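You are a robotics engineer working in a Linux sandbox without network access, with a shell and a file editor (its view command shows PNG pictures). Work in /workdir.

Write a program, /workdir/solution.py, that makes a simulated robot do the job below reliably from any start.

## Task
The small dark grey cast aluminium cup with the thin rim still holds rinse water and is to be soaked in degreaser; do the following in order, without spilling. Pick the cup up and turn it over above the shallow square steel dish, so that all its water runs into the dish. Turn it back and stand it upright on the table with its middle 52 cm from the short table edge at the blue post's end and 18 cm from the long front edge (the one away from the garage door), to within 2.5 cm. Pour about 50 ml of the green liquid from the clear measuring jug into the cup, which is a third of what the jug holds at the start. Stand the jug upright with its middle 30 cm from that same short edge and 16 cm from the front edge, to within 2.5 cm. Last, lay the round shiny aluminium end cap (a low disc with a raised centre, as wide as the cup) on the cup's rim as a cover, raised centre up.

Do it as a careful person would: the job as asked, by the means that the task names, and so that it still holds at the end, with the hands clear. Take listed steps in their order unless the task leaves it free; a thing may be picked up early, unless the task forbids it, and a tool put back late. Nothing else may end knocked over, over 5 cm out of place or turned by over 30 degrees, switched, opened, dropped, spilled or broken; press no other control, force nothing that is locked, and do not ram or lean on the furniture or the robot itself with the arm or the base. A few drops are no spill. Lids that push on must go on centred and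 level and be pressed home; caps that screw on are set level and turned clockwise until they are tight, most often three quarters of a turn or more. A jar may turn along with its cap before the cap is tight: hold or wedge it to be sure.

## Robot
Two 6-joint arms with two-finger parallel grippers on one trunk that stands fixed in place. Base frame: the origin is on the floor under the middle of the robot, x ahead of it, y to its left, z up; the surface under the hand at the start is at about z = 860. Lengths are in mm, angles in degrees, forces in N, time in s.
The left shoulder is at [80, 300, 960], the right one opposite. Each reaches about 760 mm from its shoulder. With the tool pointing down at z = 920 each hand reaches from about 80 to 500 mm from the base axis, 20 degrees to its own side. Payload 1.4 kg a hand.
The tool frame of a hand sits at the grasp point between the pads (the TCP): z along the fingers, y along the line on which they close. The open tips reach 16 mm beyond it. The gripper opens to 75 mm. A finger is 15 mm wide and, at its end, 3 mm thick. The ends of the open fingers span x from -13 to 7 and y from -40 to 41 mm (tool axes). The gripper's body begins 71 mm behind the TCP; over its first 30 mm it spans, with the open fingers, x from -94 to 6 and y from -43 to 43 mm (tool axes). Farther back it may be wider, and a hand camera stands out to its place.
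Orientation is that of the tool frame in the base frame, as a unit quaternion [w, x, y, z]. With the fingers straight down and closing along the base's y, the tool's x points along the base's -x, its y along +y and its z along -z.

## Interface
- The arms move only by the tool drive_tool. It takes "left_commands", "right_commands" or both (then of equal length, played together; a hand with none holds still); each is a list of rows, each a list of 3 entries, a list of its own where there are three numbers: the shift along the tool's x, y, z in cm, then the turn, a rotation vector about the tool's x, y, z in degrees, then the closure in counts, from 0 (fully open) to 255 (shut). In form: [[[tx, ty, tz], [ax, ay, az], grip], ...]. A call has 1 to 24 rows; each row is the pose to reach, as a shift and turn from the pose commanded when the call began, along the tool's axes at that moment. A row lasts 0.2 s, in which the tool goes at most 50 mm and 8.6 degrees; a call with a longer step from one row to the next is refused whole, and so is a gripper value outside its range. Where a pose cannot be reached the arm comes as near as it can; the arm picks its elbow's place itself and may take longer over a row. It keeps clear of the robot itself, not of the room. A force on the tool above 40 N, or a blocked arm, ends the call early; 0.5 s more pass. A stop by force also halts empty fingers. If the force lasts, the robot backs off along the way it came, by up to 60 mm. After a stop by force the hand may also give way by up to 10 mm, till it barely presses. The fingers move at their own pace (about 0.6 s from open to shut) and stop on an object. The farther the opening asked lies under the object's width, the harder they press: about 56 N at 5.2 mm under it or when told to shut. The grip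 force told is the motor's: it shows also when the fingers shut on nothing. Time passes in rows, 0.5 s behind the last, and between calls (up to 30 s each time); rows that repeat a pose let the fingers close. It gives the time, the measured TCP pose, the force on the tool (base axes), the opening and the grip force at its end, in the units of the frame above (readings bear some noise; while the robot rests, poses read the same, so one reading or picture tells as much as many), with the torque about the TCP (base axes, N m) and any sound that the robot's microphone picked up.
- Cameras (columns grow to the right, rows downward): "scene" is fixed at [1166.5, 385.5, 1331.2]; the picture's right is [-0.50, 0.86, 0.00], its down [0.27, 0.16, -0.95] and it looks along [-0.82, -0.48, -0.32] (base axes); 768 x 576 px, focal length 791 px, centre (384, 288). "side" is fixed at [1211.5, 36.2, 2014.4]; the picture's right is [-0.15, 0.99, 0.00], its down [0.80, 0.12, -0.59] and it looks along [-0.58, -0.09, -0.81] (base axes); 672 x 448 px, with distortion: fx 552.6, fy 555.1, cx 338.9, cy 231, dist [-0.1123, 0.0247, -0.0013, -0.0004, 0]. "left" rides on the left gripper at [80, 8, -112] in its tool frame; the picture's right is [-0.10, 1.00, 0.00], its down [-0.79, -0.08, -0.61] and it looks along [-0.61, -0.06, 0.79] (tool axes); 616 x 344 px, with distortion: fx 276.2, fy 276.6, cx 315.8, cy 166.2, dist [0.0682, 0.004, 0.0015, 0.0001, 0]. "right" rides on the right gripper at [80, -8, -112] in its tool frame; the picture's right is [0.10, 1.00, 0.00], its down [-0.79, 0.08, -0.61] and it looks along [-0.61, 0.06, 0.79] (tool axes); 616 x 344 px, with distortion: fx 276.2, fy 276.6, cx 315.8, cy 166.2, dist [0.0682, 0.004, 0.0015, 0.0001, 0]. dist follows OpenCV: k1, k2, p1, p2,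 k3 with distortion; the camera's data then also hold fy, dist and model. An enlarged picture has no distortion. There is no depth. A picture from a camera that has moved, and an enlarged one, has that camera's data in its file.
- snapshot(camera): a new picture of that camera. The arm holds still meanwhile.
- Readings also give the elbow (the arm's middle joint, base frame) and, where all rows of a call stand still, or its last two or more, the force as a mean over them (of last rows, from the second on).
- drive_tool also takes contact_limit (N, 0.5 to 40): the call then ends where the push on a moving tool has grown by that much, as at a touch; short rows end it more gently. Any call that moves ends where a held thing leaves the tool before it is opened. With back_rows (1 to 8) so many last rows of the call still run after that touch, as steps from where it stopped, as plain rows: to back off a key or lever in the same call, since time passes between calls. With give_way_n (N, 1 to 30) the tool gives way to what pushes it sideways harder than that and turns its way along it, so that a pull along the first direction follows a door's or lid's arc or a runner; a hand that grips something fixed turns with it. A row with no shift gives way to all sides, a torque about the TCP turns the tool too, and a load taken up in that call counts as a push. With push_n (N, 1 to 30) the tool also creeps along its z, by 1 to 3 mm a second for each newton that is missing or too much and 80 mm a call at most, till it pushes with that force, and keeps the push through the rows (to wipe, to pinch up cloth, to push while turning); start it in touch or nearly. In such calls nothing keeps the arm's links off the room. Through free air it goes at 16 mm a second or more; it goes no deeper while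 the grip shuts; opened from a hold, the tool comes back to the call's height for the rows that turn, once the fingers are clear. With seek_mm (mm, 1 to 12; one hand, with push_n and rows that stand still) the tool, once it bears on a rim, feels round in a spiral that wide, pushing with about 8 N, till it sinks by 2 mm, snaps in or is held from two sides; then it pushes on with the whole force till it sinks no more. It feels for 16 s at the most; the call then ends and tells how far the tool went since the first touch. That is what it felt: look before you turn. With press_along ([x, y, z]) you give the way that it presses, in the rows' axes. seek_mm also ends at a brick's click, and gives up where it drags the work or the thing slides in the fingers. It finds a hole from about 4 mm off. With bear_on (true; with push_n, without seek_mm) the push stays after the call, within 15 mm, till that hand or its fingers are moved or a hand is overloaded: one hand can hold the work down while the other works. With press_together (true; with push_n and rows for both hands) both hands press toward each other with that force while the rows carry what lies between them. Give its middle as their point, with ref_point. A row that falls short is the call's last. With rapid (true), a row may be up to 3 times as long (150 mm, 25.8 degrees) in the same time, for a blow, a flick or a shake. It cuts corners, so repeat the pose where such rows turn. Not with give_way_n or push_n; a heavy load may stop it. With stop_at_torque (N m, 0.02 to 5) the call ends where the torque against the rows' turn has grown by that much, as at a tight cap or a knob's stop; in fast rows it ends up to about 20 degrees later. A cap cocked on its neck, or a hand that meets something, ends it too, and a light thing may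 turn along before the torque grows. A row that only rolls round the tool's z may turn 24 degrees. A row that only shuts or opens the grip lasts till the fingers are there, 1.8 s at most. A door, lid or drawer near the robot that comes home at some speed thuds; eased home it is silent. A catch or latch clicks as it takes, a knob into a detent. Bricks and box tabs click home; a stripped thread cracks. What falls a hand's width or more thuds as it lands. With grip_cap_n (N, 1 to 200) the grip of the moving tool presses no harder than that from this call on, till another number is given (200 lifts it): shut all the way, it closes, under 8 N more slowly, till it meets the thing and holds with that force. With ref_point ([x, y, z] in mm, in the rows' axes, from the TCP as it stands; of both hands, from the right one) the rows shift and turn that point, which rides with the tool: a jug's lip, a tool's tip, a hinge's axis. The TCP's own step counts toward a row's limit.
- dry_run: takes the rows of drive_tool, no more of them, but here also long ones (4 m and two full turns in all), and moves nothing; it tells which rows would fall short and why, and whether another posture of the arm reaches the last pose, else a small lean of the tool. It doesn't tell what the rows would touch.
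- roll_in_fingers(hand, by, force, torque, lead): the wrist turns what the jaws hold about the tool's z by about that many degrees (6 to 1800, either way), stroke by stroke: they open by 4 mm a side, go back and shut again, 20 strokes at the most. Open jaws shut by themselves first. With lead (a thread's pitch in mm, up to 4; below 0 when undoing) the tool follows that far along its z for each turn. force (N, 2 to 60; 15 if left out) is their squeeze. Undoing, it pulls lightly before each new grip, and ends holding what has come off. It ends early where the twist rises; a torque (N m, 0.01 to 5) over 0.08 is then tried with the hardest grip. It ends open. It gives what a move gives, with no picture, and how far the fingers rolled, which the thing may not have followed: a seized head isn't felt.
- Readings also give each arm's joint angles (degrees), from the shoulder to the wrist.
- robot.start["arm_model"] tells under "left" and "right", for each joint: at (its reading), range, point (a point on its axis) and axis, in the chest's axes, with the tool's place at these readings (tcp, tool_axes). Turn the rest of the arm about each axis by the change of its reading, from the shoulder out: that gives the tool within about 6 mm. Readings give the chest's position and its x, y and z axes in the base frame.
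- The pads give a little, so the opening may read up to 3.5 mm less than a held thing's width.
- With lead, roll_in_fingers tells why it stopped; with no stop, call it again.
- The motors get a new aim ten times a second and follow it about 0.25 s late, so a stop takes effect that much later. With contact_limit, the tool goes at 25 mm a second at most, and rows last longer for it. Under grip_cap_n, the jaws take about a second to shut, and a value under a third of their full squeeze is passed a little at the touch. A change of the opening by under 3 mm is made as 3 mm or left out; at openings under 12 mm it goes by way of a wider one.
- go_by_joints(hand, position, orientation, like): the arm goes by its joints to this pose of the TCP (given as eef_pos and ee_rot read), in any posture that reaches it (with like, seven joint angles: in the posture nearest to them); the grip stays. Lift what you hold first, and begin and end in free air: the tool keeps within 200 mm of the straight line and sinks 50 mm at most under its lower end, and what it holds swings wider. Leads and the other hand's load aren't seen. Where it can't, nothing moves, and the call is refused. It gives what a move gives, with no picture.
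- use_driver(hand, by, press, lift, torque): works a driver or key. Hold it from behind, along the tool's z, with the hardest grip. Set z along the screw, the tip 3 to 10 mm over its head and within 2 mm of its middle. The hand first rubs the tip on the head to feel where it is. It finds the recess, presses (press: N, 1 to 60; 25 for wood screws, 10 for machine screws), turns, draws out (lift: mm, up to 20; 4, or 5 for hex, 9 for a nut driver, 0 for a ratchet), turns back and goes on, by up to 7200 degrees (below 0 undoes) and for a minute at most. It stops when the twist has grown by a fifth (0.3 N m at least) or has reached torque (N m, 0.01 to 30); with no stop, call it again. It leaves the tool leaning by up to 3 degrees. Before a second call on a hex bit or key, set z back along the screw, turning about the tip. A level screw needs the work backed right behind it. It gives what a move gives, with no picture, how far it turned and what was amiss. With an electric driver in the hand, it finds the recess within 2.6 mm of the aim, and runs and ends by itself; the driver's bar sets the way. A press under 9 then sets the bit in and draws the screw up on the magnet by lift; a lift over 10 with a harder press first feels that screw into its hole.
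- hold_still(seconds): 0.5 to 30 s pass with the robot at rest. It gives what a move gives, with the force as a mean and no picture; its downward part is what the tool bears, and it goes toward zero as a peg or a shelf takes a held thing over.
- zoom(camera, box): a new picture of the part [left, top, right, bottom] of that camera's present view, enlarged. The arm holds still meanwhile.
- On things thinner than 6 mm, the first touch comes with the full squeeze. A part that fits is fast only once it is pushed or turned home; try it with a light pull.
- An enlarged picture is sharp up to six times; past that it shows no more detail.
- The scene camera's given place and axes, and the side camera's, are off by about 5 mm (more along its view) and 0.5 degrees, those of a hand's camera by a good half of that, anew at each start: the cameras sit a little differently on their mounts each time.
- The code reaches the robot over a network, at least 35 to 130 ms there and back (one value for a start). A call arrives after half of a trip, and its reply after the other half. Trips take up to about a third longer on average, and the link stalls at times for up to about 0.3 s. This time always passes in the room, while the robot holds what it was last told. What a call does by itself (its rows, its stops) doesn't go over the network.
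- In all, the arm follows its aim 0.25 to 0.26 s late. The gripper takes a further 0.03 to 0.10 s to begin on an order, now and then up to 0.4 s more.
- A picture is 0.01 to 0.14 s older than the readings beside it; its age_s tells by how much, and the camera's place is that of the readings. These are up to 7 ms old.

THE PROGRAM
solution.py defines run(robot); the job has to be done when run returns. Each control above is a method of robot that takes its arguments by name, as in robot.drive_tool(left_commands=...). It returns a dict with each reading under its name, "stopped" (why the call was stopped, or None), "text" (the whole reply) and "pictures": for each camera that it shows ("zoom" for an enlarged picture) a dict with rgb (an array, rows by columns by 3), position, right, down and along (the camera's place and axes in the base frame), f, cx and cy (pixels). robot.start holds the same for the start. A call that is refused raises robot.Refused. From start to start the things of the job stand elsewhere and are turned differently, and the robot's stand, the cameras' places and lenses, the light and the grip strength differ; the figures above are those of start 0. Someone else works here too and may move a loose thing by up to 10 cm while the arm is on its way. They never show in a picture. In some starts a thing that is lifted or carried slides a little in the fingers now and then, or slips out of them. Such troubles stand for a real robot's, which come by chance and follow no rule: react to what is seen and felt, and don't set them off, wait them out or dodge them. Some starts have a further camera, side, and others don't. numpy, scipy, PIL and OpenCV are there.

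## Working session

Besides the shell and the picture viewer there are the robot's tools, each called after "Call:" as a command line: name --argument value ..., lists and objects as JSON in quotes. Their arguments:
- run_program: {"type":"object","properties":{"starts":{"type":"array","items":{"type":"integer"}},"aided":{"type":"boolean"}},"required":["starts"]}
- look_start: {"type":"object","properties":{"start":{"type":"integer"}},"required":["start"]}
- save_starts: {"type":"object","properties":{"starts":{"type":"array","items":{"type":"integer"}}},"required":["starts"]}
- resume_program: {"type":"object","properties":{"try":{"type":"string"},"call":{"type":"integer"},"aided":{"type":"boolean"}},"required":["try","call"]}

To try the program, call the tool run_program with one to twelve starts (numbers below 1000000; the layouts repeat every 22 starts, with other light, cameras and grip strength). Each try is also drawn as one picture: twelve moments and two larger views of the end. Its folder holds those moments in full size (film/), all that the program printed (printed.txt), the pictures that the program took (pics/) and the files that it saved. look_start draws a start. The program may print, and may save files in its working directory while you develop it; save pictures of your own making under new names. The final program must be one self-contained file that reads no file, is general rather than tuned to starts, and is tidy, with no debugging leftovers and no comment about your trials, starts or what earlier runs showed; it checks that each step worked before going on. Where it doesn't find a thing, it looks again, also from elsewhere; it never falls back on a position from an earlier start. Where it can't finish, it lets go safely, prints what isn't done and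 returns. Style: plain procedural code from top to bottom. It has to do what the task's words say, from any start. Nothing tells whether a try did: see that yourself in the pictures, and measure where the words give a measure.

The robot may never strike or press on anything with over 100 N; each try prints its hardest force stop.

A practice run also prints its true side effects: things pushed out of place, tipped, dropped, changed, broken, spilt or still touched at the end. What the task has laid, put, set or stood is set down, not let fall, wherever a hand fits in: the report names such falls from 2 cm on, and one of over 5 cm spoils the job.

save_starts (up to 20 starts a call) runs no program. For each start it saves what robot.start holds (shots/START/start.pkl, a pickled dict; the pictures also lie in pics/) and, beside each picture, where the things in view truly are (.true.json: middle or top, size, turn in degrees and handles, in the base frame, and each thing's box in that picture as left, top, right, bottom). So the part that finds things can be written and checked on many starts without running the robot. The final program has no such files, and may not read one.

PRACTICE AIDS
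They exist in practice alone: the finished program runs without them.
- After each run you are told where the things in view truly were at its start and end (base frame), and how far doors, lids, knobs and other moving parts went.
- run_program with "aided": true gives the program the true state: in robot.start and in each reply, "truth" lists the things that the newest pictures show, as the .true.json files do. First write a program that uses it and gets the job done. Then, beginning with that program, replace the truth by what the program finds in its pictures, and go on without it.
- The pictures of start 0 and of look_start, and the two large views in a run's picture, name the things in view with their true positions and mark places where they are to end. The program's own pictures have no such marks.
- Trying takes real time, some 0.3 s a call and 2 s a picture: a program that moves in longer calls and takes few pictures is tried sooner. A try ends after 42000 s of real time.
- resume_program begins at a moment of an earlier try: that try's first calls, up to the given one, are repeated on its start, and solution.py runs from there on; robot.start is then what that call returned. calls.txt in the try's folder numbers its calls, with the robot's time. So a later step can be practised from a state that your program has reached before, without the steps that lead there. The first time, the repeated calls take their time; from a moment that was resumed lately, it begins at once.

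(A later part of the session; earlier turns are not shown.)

```bash
cd /workdir; ls; ls dev dev/src; wc -l solution.py dev/src/*; ls runs | tail -15
```

```text
__pycache__
dev
kin.py
mont.py
pics
runs
shots
solution.py
start0
summ.py
t1.py
dev:
aik.py
base.py
build.sh
c_all.py
c_fit.py
c_fit2.py
c_fit3.py
c_fit4.py
c_gather.py
c_tcp.py
e1.py
e2.py
e3.py
e4.py
ed.py
geo1.py
geo2.py
geo3.py
geo4.py
geo5.py
hooks.py
j_fill.py
j_head.py
j_head2.py
j_head3.py
j_head4.py
j_head5.py
j_seat.py
keep
manh.py
off.py
ortho.py
pics.py
piv.py
piv2.py
piv3.py
raw.py
replay.py
search1.py
search2.py
show.py
sm.py
sp.py
src
t_all.py
t_cal.py
t_cap.py
t_find.py
t_jl.py
t_jug.py
t_kin.py
t_lev.py
t_ortho.py
t_plan.py
t_seat.py
t_sv.py
t_trav.py
t_vis.py
t_watch.py
tile.py
v
vis0.py
x1.py
x2.py
x20.py
x3.py
x4.py
x5.py
x6.py
x7.py
x8.py
x9.py

dev/src:
10_head.py
20_arm.py
30_see.py
40_find.py
50_hold.py
60_pour.py
70_job.py
  1695 solution.py
   189 dev/src/10_head.py
   377 dev/src/20_arm.py
   375 dev/src/30_see.py
   220 dev/src/40_find.py
   185 dev/src/50_hold.py
   110 dev/src/60_pour.py
   239 dev/src/70_job.py
  3390 total
033_start110
033_start111
034_start101
035_start112
035_start113
035_start114
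035_start115
035_start116
035_start117
035_start118
035_start119
035_start120
035_start121
035_start122
035_start123
```

```bash
cd /workdir; cat dev/src/70*
```

```text
# ---------------------------------------------------------------- the job

def goal_of(name):
    from_front, from_side = GOALS[name]
    return foot_of("corner") + [from_front, GOAL_TRIM[name] - from_side, 0]


def at_goal(name):
    return length(foot_of(name) - goal_of(name)) < 15


def review(next_up=None):
    """Check where all things stand, as someone may have moved them."""
    for name in sorted(WATCHER, key=lambda name: name == next_up):
        confirm(WATCHER[name], name)
        if WATCHER[name] == "left":
            park("left")


def empty_cup():
    pick_up("right", "cup", goal_of("cup"))
    travel("right", tipping("right", plan_emptying("right"), 0.0), CARRY_PACE)
    watch("left", foot_of("dish"))
    if not sight("left", "dish"):
        raise Trouble("the dish is not where it was")
    if not check_seat("right"):
        raise Trouble("the cup does not sit well in the fingers")
    way = plan_emptying("right")
    tip("right", way, 30, 0.3)
    settle("right")
    tilts = np.linspace(30, way["tilts"][-1], 25)
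    tip_briskly("right", way, tilts[1:])
    link["robot"].hold_still(seconds=2)
    check_seat("right")
    if tilt_of(held_pose("right")[1]) < 100:
        raise Trouble("the cup has not turned over")
    tip_briskly("right", way, tilts[-2::-1])
    right_again("right")
    park("left")


def stand(name):
    """Stand a thing at its goal, unless it is there already."""
    hand = CARRIER[name]
    if arms[hand]["load"] is None:
        if at_goal(name):
            return
        park(OTHER[hand])
        pick_up(hand, name, goal_of(name))
    set_down(hand, free_spot(name, goal_of(name), 9))
    park(OTHER[hand])
    confirm(hand, name)
    park(hand)
    if not at_goal(name):
        raise Trouble(f"the {name} does not stand at its goal")


def pour_once(way):
    """Tip the jug over the cup for what is still missing, and measure what the cup then holds."""
    if not sight("right", "cup"):
        raise Trouble("the cup is not where it was")
    for tilt in (0, 35, 50, BRINK - 3, BRINK - 3):
        tip("left", way, tilt, 0.3 if tilt < 40 else 0.15)
        settle("left")
        if not check_seat("left"):
            raise Trouble("the jug does not sit well in the fingers")
        way = plan_pouring("left", [way["direction"]])
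    tip("left", way, BRINK, 0.1)
    before, onset = progress.get("poured", 0), progress.get("onset", ONSET)
    tilt = min(onset + (before + (DOSE_ML - 2 - before) / SHARE) / ML_PER_DEGREE, way["tilts"][-1])
    progress["poured"] = DOSE_ML - 2
    tip_briskly("left", way, np.r_[BRINK + (tilt - BRINK) * eased(8), [tilt] * 6,
                                   tilt + (BRINK - 5 - tilt) * eased(8)])
    right_again("left")
    after = measure_liquid("right")
    if after is None:
        watch("right", foot_of("cup") + 30 * Z, elevation=55, distance=280, floor=100)
        after = measure_liquid("right")
    if after is not None:
        onset_seen = tilt - (before + (after - before) / SHARE) / ML_PER_DEGREE
        progress.update(poured=after, onset=min(onset_seen, onset + 4))


def dose():
    if progress.get("poured", 0) > ENOUGH_ML:
        return
    review("jug")
    stand("cup")
    park("right")
    pick_up("left", "jug", goal_of("jug"))
    park("right")
    way = plan_pouring("left", bearing("left", foot_of("cup")) + np.arange(40.0, 121, 10))
    travel("left", tipping("left", way, 0.0), CARRY_PACE)
    settle("left")
    for _ in range(3):
        swept = room_taken("left", tipping("left", way, np.linspace(0, 80, 8)))
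        at_brink = compose(tipping("left", way, BRINK), arms["left"]["load"][1])
        both = np.vstack([hull_points("jug", at_brink)[::2], hull_points("cup", pose_of("cup"))])
        watch("right", foot_of("cup") + HEIGHT["cup"] * Z, way["direction"] + 70, 48, 300, 100, swept, both)
        pour_once(way)
        if progress["poured"] > ENOUGH_ML:
            return
    raise Trouble("too little liquid has run into the cup")


def watch_rim():
    """Bring the left camera to where it sees the cup's rim across the right camera's view."""
    rim = foot_of("cup") + HEIGHT["cup"] * Z
    watch("left", rim, bearing("right", rim) - 80, 35, 300, 120)


def cap_offset(cap):
    """How far a cap near that pose is off the cup's middle, or None if that cannot be seen.

    Each hand camera tells the part that lies across its view.
    """
    ways, amounts = [], []
    both = np.vstack([hull_points("cup", pose_of("cup")), hull_points("cap", cap)])
    for hand in HANDS:
        close = enlarge(look(hand), both, 18)
        wall, wall_quality, _ = fit(close, wall_outline, pose_of("cup"), [5, 5, 3, 0, 0, 0])
        near = shifted(cap, wall[0] - foot_of("cup"))
        lid, lid_quality, _ = fit(close, cap_outline, near, [4, 4, 3, 1, 2, 0], 2000)
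        if wall_quality < GOOD_FIT["cup"] or lid_quality < GOOD_FIT["cap"]:
            return None
        ways.append(level(azimuth_of(wall[0] - eye_pose(close)[0]) + 90))
        amounts.append(ways[-1] @ (lid[0] - wall[0]))
    return np.linalg.pinv(ways) @ amounts


def covered():
    offset = cap_offset(pose_of("cap"))
    return offset is not None and length(offset) < 5


def cover_cup():
    if progress.get("cap raised"):
        watch("right", foot_of("cap"))
        watch_rim()
        if covered():
            return
    review("cap")
    stand("cup")
    stand("jug")
    pick_up("right", "cap", foot_of("cup") + HEIGHT["cup"] * Z)
    upright = plan_landing("right", foot_of("cup") + HEIGHT["cup"] * Z, ("cup",))
    travel("right", resting("right", foot_of("cup") + (HEIGHT["cup"] + 22) * Z, upright), CARRY_PACE)
    if not (check_seat("right") and sight("right", "cup")):
        raise Trouble("the cap is not seen above the cup")
    rim = foot_of("cup") + HEIGHT["cup"] * Z
    watch_rim()
    for _ in range(4):
        go_straight("right", resting("right", rim + 2 * Z, upright), 0.1)
        settle("right")
        offset = cap_offset(held_pose("right"))
        if offset is None or length(offset) < 1.5:
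            break
        rim[:2] = (held_pose("right")[0] - offset)[:2]
    let_go("right")
    if not covered():
        raise Trouble("the cap does not lie on the middle of the cup's rim")


def free_hand(hand):
    """Bring a hand up from the table, with what it still holds upright."""
    arm = arms[hand]
    if arm["load"] and not in_fingers(hand):
        let_go(hand)
    elif arm["way"]:
        right_again(hand)
    elif not arm["load"] and aimed_pose(hand)[0][2] < TABLE + 100:
        with suppress(Trouble):
            back_off(hand)
    if not arm["load"]:
        rise(hand)


def recover():
    """Get back to empty hands and known places."""
    for hand in HANDS:
        free_hand(hand)
    for hand in HANDS:
        if arms[hand]["load"]:
            held = arms[hand]["load"][0]
            for name in set(WATCHER) - {held}:
                with suppress(Trouble):
                    confirm(OTHER[hand], name)
            park(OTHER[hand])
            set_down(hand, free_spot(held, foot_of(held) * [1, 1, 0] + TABLE * Z, 90))
    park_both()
    if len(headings) == len(WATCHER):
        review()


def attempt(step):
    """Try a step a few times, and tell whether it has worked."""
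    for count in range(4):
        try:
            if count:
                recover()
            step()
            return True
        except (Trouble, link["robot"].Refused) as trouble:
            print(f"Trouble: {trouble}.")
    return False


def give_up():
    """Lower what is held onto the table, let go and bring the hands clear."""
    for hand in HANDS:
        with suppress(Trouble, link["robot"].Refused):
            free_hand(hand)
        with suppress(Trouble, link["robot"].Refused):
            if arms[hand]["load"]:
                name, (foot, axes) = arms[hand]["load"][0], held_pose(hand)
                spot = free_spot(name, foot * [1, 1, 0] + TABLE * Z, 120)
                travel(hand, holding(hand, (spot + 20 * Z, axes)), CARRY_PACE)
                go_straight(hand, holding(hand, (spot - 3 * Z, axes)), 0.1)
                let_go(hand)
            park(hand)


def run(robot):
    set_up(robot)
    steps = [("finding the things", survey),
             ("emptying the cup", empty_cup),
             ("standing the cup at its place", lambda: stand("cup")),
             ("pouring the degreaser", dose),
             ("standing the jug at its place", lambda: stand("jug")),
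             ("covering the cup", cover_cup),
             ("bringing the hands clear", park_both)]
    for number, (_, step) in enumerate(steps):
        if not attempt(step):
            give_up()
            print("Not done:", ", ".join(words for words, _ in steps[number:]) + ".")
            return
    print(f"Done. The cup holds about {progress['poured']:.0f} ml.")
```

```bash
cd /workdir; cat dev/src/10* dev/src/60*; cat dev/hooks.py dev/x7.py dev/replay.py dev/build.sh
```

```text
"""Empty the cup into the dish, stand it at its place, pour degreaser in and cover it.

All seeing is done with the hand cameras, by fitting the outlines of the things to the edges in
the pictures. A Kalman filter learns how far each arm's readings are off from those fits and from
the room's straight lines. Lengths are in mm and angles in degrees. A pose is (position, axes). A
thing's own frame has its origin in the middle of its foot, and the jug's x points at its spout.
"""
import itertools
from contextlib import suppress

import cv2
import numpy as np
from scipy.ndimage import maximum_filter
from scipy.spatial import KDTree
from scipy.spatial.transform import Rotation

TABLE = 860.0
HANDS = ("left", "right")
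OTHER = {"left": "right", "right": "left"}
X, Y, Z = np.eye(3)

# Goals, as distances from the table's front edge and from its short edge, and how much nearer to
# the short edge a thing's axis is aimed. The jug's middle lies between its axis and its handle.
GOALS = {"cup": (180.0, 520.0), "jug": (160.0, 300.0)}
GOAL_TRIM = {"cup": 6.0, "jug": 21.0}
DOSE_ML = 50.0
ENOUGH_ML = 43.5

# The room that each thing takes up, as upright cylinders: x, y, radius, bottom, top.
SOLIDS = {
    "cup": [(0, 0, 31, 0, 55)],
    "cap": [(0, 0, 31, 0, 16)],
    "dish": [(0, 0, 62, 0, 12)] + [(x, y, 24, 0, 12) for x in (-38, 38) for y in (-38, 38)],
    "jug": [(0, 0, 53, 0, 40), (0, 0, 57, 55, 95), (0, 0, 60, 110, 145), (62, 0, 8, 143, 145),
            (56, 0, 8, 130, 134), (-72, 0, 13, 125, 140), (-92, 0, 12, 30, 140)],
}
HEIGHT = {"cup": 55.0, "cap": 15.0, "dish": 12.0, "jug": 145.0}
# Balls that cover a finger (y from its pad) and the rest of the hand: x, y, z, radius.
FINGER_BALLS = np.array([(1, 2, 11, 6), (-1, 3, -2, 8), (-2, 4, -16, 9), (-19, 4, -16, 9),
                         (-6, 7, -36, 13), (-36, 7, -36, 13), (-8, 11, -56, 16),
                         (-44, 11, -56, 16), (-79, 11, -60, 16)], float)
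BODY_BALLS = np.array([(x, y, -86, 25) for x in (-17, -71) for y in (-26, 26)]
                      + [(80, 0, -112, 20), (40, 0, -128, 18), (-44, 0, -130, 36),
                         (-44, 0, -175, 42), (-100, 0, -166, 36)], float)

# Where the filter keeps its unknowns. Per arm: six joint offsets, the shift of the camera on its
# mount and the shift of the arm's base. Per thing, and for the table's corner: x and y.
SLOTS = {"left": slice(0, 12), "right": slice(12, 24), "cup": slice(24, 26), "cap": slice(26, 28),
         "dish": slice(28, 30), "jug": slice(30, 32), "corner": slice(32, 34)}
ARM_DOUBT = np.array([0.6, 0.7, 0.7, 3, 3, 3, 4, 4, 4, 30, 30, 30])
TIP_DOUBT = 3.0
MOST_JOINT_ERROR = 8.6
ARM_DRIFT = np.array([0.08, 0.05, 0.05, 0.15, 0.15, 0.2, 0, 0, 0, 0.4, 0.4, 0.4])
FINGER_BIAS = np.array([-2.9, -1.1, 0.1])

# Commands lead the joints by a slack for sag and friction. The part for friction is the push.
MOST_SLACK = np.array([2.5, 4, 4, 7, 7, 7])
MOST_PUSH = np.array([0.17, 0.45, 0.32, 0.35, 0.2, 0.25])

# Views of the table: swing towards the other arm, reach, height and pitch of the hand.
VIEWS = {"left": [(0, 320, 250, 30), (32, 330, 250, 26), (-15, 220, 200, 8), (10, 210, 200, 8)],
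         "right": [(32, 330, 250, 26), (0, 320, 250, 30), (15, 250, 220, 16), (0, 210, 200, 8)]}
MORE_VIEWS = [(-12, 280, 230, 24), (14, 340, 260, 26), (45, 300, 240, 20), (22, 220, 200, 8)]
PARKED = (-15, 220, 210, 10)
WATCHER = {"jug": "left", "dish": "right", "cup": "right", "cap": "right"}
LEAST_SEEN = 0.22
GOOD_FIT = {"cup": 0.37, "cap": 0.3, "dish": 0.38, "jug": 0.27}

# Grips: pitches of the fingers, best first; openings before and during the hold.
PITCHES = {"cup": (52, 55, 58, 48, 44), "cap": (45, 48, 51, 54, 40, 35), "jug": (66, 70, 62)}
WIDE = {"cup": 75, "cap": 75, "jug": 30}
HELD = {"cup": (57, 65), "cap": (41, 47), "jug": (6, 14)}
CARRIER = {"cup": "right", "cap": "right", "jug": "left"}
SEAT_DOUBT = {"cup": (1.2, 1.2, 1.2, 0.6, 2, 0), "cap": (1.2, 1.2, 1.2, 0.4, 1, 0),
              "jug": (2, 2, 2, 3, 3, 3)}
LIKELY_SLIDE = {"cup": 8, "cap": 0, "jug": 8}
MOST_SLIDE = {"cup": 10, "cap": 6, "jug": 18}
LOAD_DOUBT = {"cup": 0.4, "cap": 0.2, "jug": 1.0}
CARRY_PACE = 0.5
CARRY_ROOM = {"cup": 14, "cap": 18, "jug": 24}
TIPPING_ROOM = {"cup": (11, 9), "jug": (14, 5)}
HAND_ROOM = 22
ELBOW_ROOM = 140
MOST_LEAN = 14

SPOUT = np.array([70.0, 0, 144])
JUG_SHRINK = np.array([0.987] * 3 + [1] * 3)
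SCALE_SIDE = 77.0
SCALE_MARKS = (120.4, 107.0, 93.5, 79.7, 65.2, 50.4, 34.7)
CUP_BORE = 28.0
CUP_FLOOR = 7.0
CAP_FLANGE = 8.0

# The full jug begins to pour at ONSET, and each further degree frees so many ml. A brisk tip
# from BRINK and back lets a share of that run out.
BRINK = 61.0
ONSET = 67.75
ML_PER_DEGREE = 9.2
SHARE = 0.72

link = {}
arms = {}
belief = {}
headings = {}
progress = {}


class Trouble(Exception):
    """A step has not gone as planned."""


# ---------------------------------------------------------------- geometry

def turn(vector):
    """Rotation matrices from rotation vectors."""
    vector = np.asarray(vector, float)
    matrices = Rotation.from_rotvec(vector.reshape(-1, 3), degrees=True).as_matrix()
    return matrices.reshape(vector.shape + (3,))


def about(axis, angle):
    return turn(np.asarray(angle, float)[..., None] * axis)


def turn_vector(matrix):
    return Rotation.from_matrix(matrix).as_rotvec(degrees=True)


def apply(matrix, vector):
    return (matrix @ np.asarray(vector, float)[..., None])[..., 0]


def length(vector):
    return np.linalg.norm(vector, axis=-1)


def unit(vector):
    return vector / (length(vector)[..., None] + 1e-12)


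def level(azimuth):
    """The horizontal unit vector with that azimuth."""
    angle = np.radians(azimuth)
    return np.stack([np.cos(angle), np.sin(angle), 0 * angle], -1)


def azimuth_of(vector):
    return np.degrees(np.arctan2(vector[..., 1], vector[..., 0]))


def tilt_of(axes):
    return np.degrees(np.arccos(np.clip(axes[..., 2, 2], -1, 1)))


def wrapped(angle):
    return (angle + 180) % 360 - 180


def tool_axes(azimuth, pitch):
    """The fingers point towards the azimuth, raised by pitch from straight down."""
    return about(Z, azimuth) @ about(Y, 180 - np.asarray(pitch, float))


def compose(outer, inner):
    return outer[0] + apply(outer[1], inner[0]), outer[1] @ inner[1]


def inverse(pose):
    back = np.swapaxes(pose[1], -1, -2)
    return -apply(back, pose[0]), back


def shifted(pose, shift):
    return pose[0] + shift, pose[1]


def eased(count):
    """So many shares that lead from 0 to 1, setting off and ending gently."""
    return (1 - np.cos(np.pi * np.arange(1, count + 1) / count)) / 2


def between(start, end):
    """Closely spaced poses on the straight way from one pose to another."""
    swing = turn_vector(end[1] @ start[1].T)
    count = 2 + int(max(length(end[0] - start[0]) / 8, length(swing) / 3))
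    share = np.linspace(0, 1, count)[:, None]
    return start[0] + share * (end[0] - start[0]), turn(share * swing) @ start[1]




# ---------------------------------------------------------------- pouring
# A way of tipping is a dict: the rim point, the direction, and the rim point's place at each tilt.

def tipped(lip, place, direction, tilt):
    """The pose of a vessel tipped towards a direction, with a point of its rim held at a place."""
    axes = turn(level(direction + 90) * np.asarray(tilt)[..., None]) @ about(Z, direction - azimuth_of(lip))
    return place - apply(axes, lip), axes


def lowest_way(hand, lip, direction, tilts, spots, heights):
    """The way on which the lip stays lowest over the spots, for as many tilts as the arm has room."""
    name = arms[hand]["load"][0]
    vessel = tipped(lip, spots[:, None] + heights[:, None] * Z, direction, tilts[:, None] + 0 * heights)
    tool, points = holding(hand, vessel), hull_points(name, vessel)
    spare = joints_for(hand, tool)[1]
    margin = np.interp(tilts, [30, 55], TIPPING_ROOM[name])[:, None]
    floor = TABLE + np.interp(tilts, [45, 60], [20, 13])[:, None]
    free = ((spare > 4) & (hand_gap(hand, tool, opening(hand)) > margin + 2)
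            & (gap_to_things(points, 0) > margin) & (points[..., 2].min(-1) > floor))
    count = int(np.cumprod(free.any(1)).sum())
    lowest = free.argmax(1)[:count]
    return {"lip": lip, "direction": direction, "tilts": tilts[:count],
            "places": spots[:count] + heights[lowest, None] * Z, "spare": spare[np.arange(count), lowest]}


def plan_emptying(hand):
    """The way on which the cup turns farthest, low over the dish."""
    def merit(way):
        return 4 * len(way["tilts"]) - 0.4 * way["places"][8:21, 2].mean()

    tilts = np.arange(0.0, 141, 5)
    ways = [lowest_way(hand, 30 * level(side) + HEIGHT["cup"] * Z, bearing(hand, foot_of("dish")) + swing,
                       tilts, foot_of("dish") + 0 * tilts[:, None], np.arange(28.0, 150, 3))
            for side in (-30.0, -40, -50, -60) for swing in (-65, -75, -85, -95, -105)]
    ways = [way for way in ways if 110 in way["tilts"]]
    if not ways:
        raise Trouble("the cup cannot be turned over above the dish")
    return max(ways, key=merit)


def plan_pouring(hand, directions):
    """The way on which the jug starts beside the cup and its spout comes low over it."""
    def merit(way):
        heights, spare = way["places"][:, 2], min(way["spare"].min(), 20)
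        return spare - heights[-4:].mean() - 0.3 * heights.mean() - 0.15 * way["direction"]

    tilts = np.arange(0.0, 86, 5)
    short = np.interp(tilts, [0, 45], [42, 12])[:, None]
    ways = [lowest_way(hand, SPOUT, direction, tilts, foot_of("cup") - short * level(direction),
                       np.arange(62.0, 240, 2)) for direction in directions]
    ways = [way for way in ways if 80 in way["tilts"]]
    if not ways:
        raise Trouble("the jug cannot be brought over the cup")
    return max(ways, key=merit)


def tipping(hand, way, tilts):
    """The tool's poses at some tilts on a way of tipping."""
    places = np.stack([np.interp(tilts, way["tilts"], values) for values in way["places"].T], -1)
    return holding(hand, tipped(way["lip"], places, way["direction"], tilts))


def tip(hand, way, tilt, pace):
    """Tip the held vessel along its way, in stages, making up for the joints' lag after each."""
    arms[hand]["way"] = way
    now = tilt_of(compose(aimed_pose(hand), arms[hand]["load"][1])[1])
    stages = np.linspace(now, tilt, 2 + int(abs(tilt - now) / 12))
    fade = np.linspace(1, 0, 7)[:, None]
    for first, last in zip(stages, stages[1:]):
        if not in_fingers(hand):
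            raise Trouble(f"the {arms[hand]['load'][0]} has left the fingers")
        take_up_slack(hand, 0.6)
        start, (positions, axes) = aimed_pose(hand), tipping(hand, way, np.linspace(first, last, 7))
        swing = turn_vector(start[1] @ axes[0].T)
        follow(hand, (positions + fade * (start[0] - positions[0]), turn(fade * swing) @ axes), pace)


def tip_briskly(hand, way, tilts):
    """Tip the held vessel in one go, a tilt a row: a steady stream neither clings nor spatters."""
    take_up_slack(hand, 0.6)
    play(hand, joints_for(hand, tipping(hand, way, tilts))[0] + arms[hand]["slack"])


def right_again(hand):
    """Turn a tipped vessel upright."""
    tip(hand, arms[hand]["way"], 0, 0.4)
    arms[hand]["way"] = None
    settle(hand)


def liquid_level(shot, foot):
    """The height above the cup's foot at which the green ends on its far wall, or None."""
    heights = np.arange(9.0, 52, 0.5)
    sides = level(azimuth_of(foot - eye_pose(shot)[0]) + np.arange(-40.0, 41))
    image = np.log(cv2.GaussianBlur(shot["rgb"].astype(np.float32), (0, 0), 1) + 8)
    wall = sample(image, project(shot, foot + CUP_BORE * sides + heights[:, None, None] * Z))
    tints = np.median(wall @ [-1, 0.5, 0.5], axis=1)
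    steps = np.convolve(tints, np.repeat([-1, 0, 1], [5, 1, 5]) / 5, "valid")
    peaks = (steps == maximum_filter(steps, 9)) & (steps > max(0.025, 0.5 * steps.max()))
    return heights[5:-5][peaks][-1] if peaks.any() else None


def measure_liquid(hand):
    """The ml of green liquid in the cup, or None if they cannot be seen."""
    close = enlarge(look(hand), hull_points("cup", pose_of("cup")), 10)
    pose, quality, _ = fit(close, cup_outline, pose_of("cup"), [2, 2, 2, 0, 0, 0])
    height = liquid_level(close, pose[0]) if quality > GOOD_FIT["cup"] else None
    return None if height is None else np.pi * CUP_BORE ** 2 * (height - CUP_FLOOR) / 1000


# ======== development hooks
import pickle, copy
LOG=[]; TRUTH={}
NAMES=dict(cup='cast filter bowl',dish='square weighing dish',jug='measuring jug',cap='round bearing end cap',tab='table front strip')
class Tap:
    def __init__(s,robot): s.robot=robot; s.start=robot.start; s.Refused=robot.Refused; s.n=0; s.see(robot.start)
    def see(s,r):
        for t in r.get('truth') or []: TRUTH[t['name']]=t
    def __getattr__(s,k):
        def call(**kw):
            r=getattr(s.robot,k)(**kw); s.n+=1; s.see(r)
            if r.get('heard'): say('heard',r['heard'])
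            if r.get('stopped'): say('stopped',r['stopped'])
            return r
        return call
OUT=open('dev.txt','w')
def say(*a):
    f=lambda v: str(np.round(v,1).tolist()) if isinstance(v,np.ndarray) else f'{v:.2f}' if isinstance(v,(float,np.floating)) else str(v)
    print(f"[{link['robot'].n} {link['readings'].get('time_s')}]",*map(f,a),file=OUT,flush=True)
def tpose(n):
    t=TRUTH[NAMES[n]]; p=np.array(t['centre'],float); p[2]-=HEIGHT[n]/2; yaw=t['yaw']+(180 if n=='jug' else 0)
    if n=='jug': p+=15*level(float(yaw))
    return p,about(Z,yaw)
def snap_state(): return copy.deepcopy(dict(arms=arms,belief=belief,headings=headings,progress=progress,truth=TRUTH,readings={k:v for k,v in link['readings'].items() if k not in('pictures','text','truth','arm_model')}))
_shoot=shoot
def shoot(hand,box=None):
    k=_shoot(hand,box); import sys
    LOG.append(dict(shot={a:b for a,b in k.items() if a!='fields'},box=box,state=snap_state(),call=link['robot'].n,tag='/'.join(sys._getframe(i).f_code.co_name for i in (3,2,1))))
    k['index']=len(LOG)-1
    return k
_fit=fit
def fit(shot,shape,pose,doubt,*a,**kw):
    r=_fit(shot,shape,pose,doubt,*a,**kw)
    if 'index' in shot: LOG[shot['index']].setdefault('fits',[]).append((shape.__name__,compose(inverse(eye_pose(shot)),r[0]),r[1],r[2]))
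    say(' fit',shot.get('index'),shape.__name__[:-8],'at',r[0][0],'moved',r[0][0]-pose[0],turn_vector(r[0][1]@pose[1].T),'q',r[1],'seen',r[2])
    return r
def extra(cam,centre,radius,tag):
    pics=link['robot'].start['pictures']
    if cam not in pics: return
    c=pics[cam]; P,R=camera_pose(c); v=(centre-P)@R; uv=pixels(c,v); s=radius*c['f']/v[2]; size=c['rgb'].shape[1::-1]
    lo,hi=np.clip(uv-s,0,size),np.clip(uv+s,0,size)
    if (hi-lo).min()<12: return
    p=link['robot'].zoom(camera=cam,box=[int(x) for x in (*lo,*hi)])['pictures']['zoom']
    LOG.append(dict(shot=p,box=1,state=snap_state(),call=link['robot'].n,tag=tag+cam))
def status(hand,tag=''):
    r=link['readings']; a=aimed_pose(hand); t=true_pose(hand)
    say(tag,hand,'tcp',t[0],'err',t[0]-a[0],turn_vector(t[1]@a[1].T),'slack',arms[hand]['slack'],'F',r[hand+'_contact_force'],'T',r[hand+'_ft_torque'],'open',opening(hand),r[hand+'_finger_force'])
    if arms[hand]['load']:
        n,seat=arms[hand]['load']; p=compose(t,seat); say('     ',n,'est',p[0],'tilt',tilt_of(p[1]),'truth',{k:v for k,v in TRUTH.get(NAMES[n],{}).items() if k not in('name','size')},'est centre',p[0]+p[1]@[-15*(n=='jug'),0,HEIGHT[n]/2])
def dump():
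    log=[dict(e,shot=dict(e['shot'],rgb=cv2.imencode('.jpg',e['shot']['rgb'][...,::-1],[cv2.IMWRITE_JPEG_QUALITY,96])[1].tobytes())) for e in LOG]
    pickle.dump(dict(log=log,start=link['robot'].start,truth=TRUTH),open('log.pkl','wb'))
def revive(robot,run,index):
    D=pickle.load(open(f'/workdir/runs/{run}/log.pkl','rb')); st=D['log'][index]['state']
    t=Tap(robot); t.start=D['start']; t.n=D['log'][index]['call']; link.update(robot=t,readings=st['readings'])
    arms.update(st['arms']); belief.update(st['belief']); headings.update(st['headings']); progress.update(st['progress']); TRUTH.update(st['truth'])
def tr(n):
    t=TRUTH[NAMES[n]]; say('   true',n,*[t.get(k) for k in('centre','yaw','tilt','handles')])
def tsurvey(hands=HANDS):
    for h in HANDS: rise(h)
    for n in SOLIDS:
        if NAMES[n] not in TRUTH: link['robot'].snapshot(camera='right')
        p,R=tpose(n); forget(n,p); headings[n]=azimuth_of(R[:,0])
    t=TRUTH[NAMES['tab']]['top']; forget('corner',np.array([t[0]-135,t[1]+790]))
    for h in hands:
        shots=[]
        for v in [(0,320,250,30),(32,350,250,30),(0,220,200,14)]:
            travel(h,polar_pose(h,*v)); shots.append(shoot(h))
        square_up_roughly(shots); learn_mount(shots)
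        for k in shots: square_up(k)
        say(h,errors_of(h))
def inhand(h,n,tag):
    link['robot'].snapshot(camera=h)
    t=TRUTH[NAMES[n]]; p,R=true_pose(h); est=compose((p,R),arms[h]['load'][1]) if arms[h]['load'] else None
    say(tag,'open',opening(h),'tilt',t.get('tilt'),'est',tilt_of(est[1]) if est else '', 'centre in tool',R.T@(np.array(t['centre'])-p),'handle',R.T@(np.array(t['handles'][0])-p) if 'handles' in t else '','z',t['centre'][2],'yaw',t['yaw'])

def report():
    if NAMES['tab'] in TRUTH: say('corner',foot_of('corner')[:2]-(np.array(TRUTH[NAMES['tab']]['top'][:2])+[-135,790]),*[f"{n} {(foot_of(n)-tpose(n)[0])[:2].round(1)}" for n in headings])
def st(h,tag):
    r=link['readings']; a=aimed_pose(h); t=true_pose(h); o=[]
    if arms[h]['load']:
        n,seat=arms[h]['load']; p=compose(t,seat); o=[n,'at',p[0],'tilt',tilt_of(p[1])]
        if NAMES[n] in TRUTH: T=TRUTH[NAMES[n]]; o+=['true',T.get('tilt'),'cerr',p[0]+p[1]@[-15*(n=='jug'),0,HEIGHT[n]/2]-T['centre']]
    say(tag,h,'err',t[0]-a[0],'F',np.array(r[h+'_contact_force']),'open',opening(h),*o)
def wrap(name,after=None,before=None):
    f=globals()[name]
    def g(*a,**k):
        if before: before(*a)
        try: r=f(*a,**k)
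        except Trouble as e: say('TROUBLE in',name,e); raise
        if after: after(r,*a)
        return r
    g.__name__=name; globals()[name]=g
wrap('tip',lambda r,h,w,t,p: st(h,f'tip {t}'))
wrap('tip_briskly',lambda r,h,w,t: (st(h,f'brisk {max(t):.2f}'),extra('scene',foot_of('cup' if h=='left' else 'dish')+40*Z,130,'poured')),lambda h,w,t: st(h,'brink'))
wrap('measure_liquid',lambda r,h: say('MEASURED',r))
wrap('cap_offset',lambda r,c: say('OFFSET',r,'true',np.array(TRUTH[NAMES['cap']]['centre'])-TRUTH[NAMES['cup']]['centre'] if TRUTH else ''))
wrap('travel',lambda r,h,*a: arms[h]['load'] and st(h,'carried'))
wrap('pick_up',lambda r,h,n,d: st(h,'picked'),lambda h,n,d: say('PICK',n))
wrap('let_go',None,lambda h: st(h,'let go'))
wrap('search',None,lambda h,n,*a: say('SEARCH',n))
wrap('recover',None,lambda: say('RECOVER'))
for n in ('survey','empty_cup','stand','dose','cover_cup'): wrap(n,lambda r,*a,n=n: (say('DONE',n,*a),report()))
_run=run
def run(robot):
    try:
        _run(Tap(robot))
        if len(headings)==4: extra('scene',foot_of('jug')+30*Z,80,'jug'); extra('scene',foot_of('cup')+30*Z,80,'cup'); extra('side',foot_of('cup')+30*Z,350,'end')
    finally: dump()
"""replay.py RUN LOGRUN : run the program on a try's recorded pictures, with an ideal arm"""
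from off import *
import json,glob,copy
def replay(run,start,steps,verbose=True):
    files=[f for f in sorted(glob.glob(f'/workdir/runs/{run}/pics/*.png')) if '/000_' not in f]
    R=dict(start); REC=[]
    def put(h,pose):
        x,y,z,w=Rotation.from_matrix(pose[1]).as_quat(); R.update({h+'_eef_pos':pose[0],h+'_ee_rot':[w,x,y,z],h+'_elbow':skeleton(h,backward(h,pose)[0])[2]})
    class Rb:
        Refused=KeyError
        def pic(s,camera,kind):
            f=files.pop(0); assert kind in f,(f,kind)
            p=json.load(open(f[:-3]+'json')); p['rgb']=cv2.imread(f)[...,::-1].copy(); p['file']=f.split('/')[-1][:3]
            put(camera,compose(camera_pose(p),inverse(arms[camera]['mount']))); return {'pictures':{kind:p}}
        def snapshot(s,camera): return s.pic(camera,camera)
        def zoom(s,camera,box): return s.pic(camera,'zoom')
        def hold_still(s,**k): pass
    Rb.start=start; set_up(Rb()); link['readings']=R
    def fsend(h,poses,**o): put(h,(poses[0][-1],poses[1][-1])); arms[h]['commanded']=(poses[0][-1],poses[1][-1])
    def fgrip(h,w): R[h+'_opening']=w or ((44 if R[h+'_opening']==54 else 61) if h=='right' else 10)
    sol.send=fsend; sol.set_grip=fgrip; sol.settle=lambda h:None; sol.take_up_slack=lambda *a:None
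    def ffit(shot,shape,pose,doubt,*a,**k):
        r=fit(shot,shape,pose,doubt,*a,**k)
        REC.append(dict(shot={a:b for a,b in shot.items() if a!='fields'},shape=shape.__name__,pose=pose,result=r,state=copy.deepcopy(dict(arms=arms,belief=belief,headings=headings,progress=progress,readings={k:v for k,v in R.items() if k!='pictures'}))))
        if verbose and 'jug' in shape.__name__: print(shot['file'],shape.__name__,r[0][0],'heading',round(azimuth_of(r[0][1][:,0]),1),'q %.2f seen %.2f'%r[1:],flush=True)
        return r
    sol.fit=ffit
    try: steps()
    except Trouble as e: print('TROUBLE',e)
    sol.fit=fit
    return REC
if __name__=='__main__':
    start=pickle.load(open(f'/workdir/runs/{sys.argv[2]}/log.pkl','rb'))['start']
    REC=replay(sys.argv[1],start,lambda:(survey(),empty_cup(),stand('cup'),dose()))
    pickle.dump(REC,open('/tmp/rec.pkl','wb'))
#!/bin/sh
# usage: build.sh [dev tail files...]  -> /workdir/solution.py ; /tmp/lib/sol.py (importable)
cd /workdir/dev; mkdir -p /tmp/lib
cat src/*.py > /tmp/lib/sol.py
cat src/*.py "$@" > /workdir/solution.py
python -m py_compile /workdir/solution.py && echo built $(wc -l < /workdir/solution.py) lines
```

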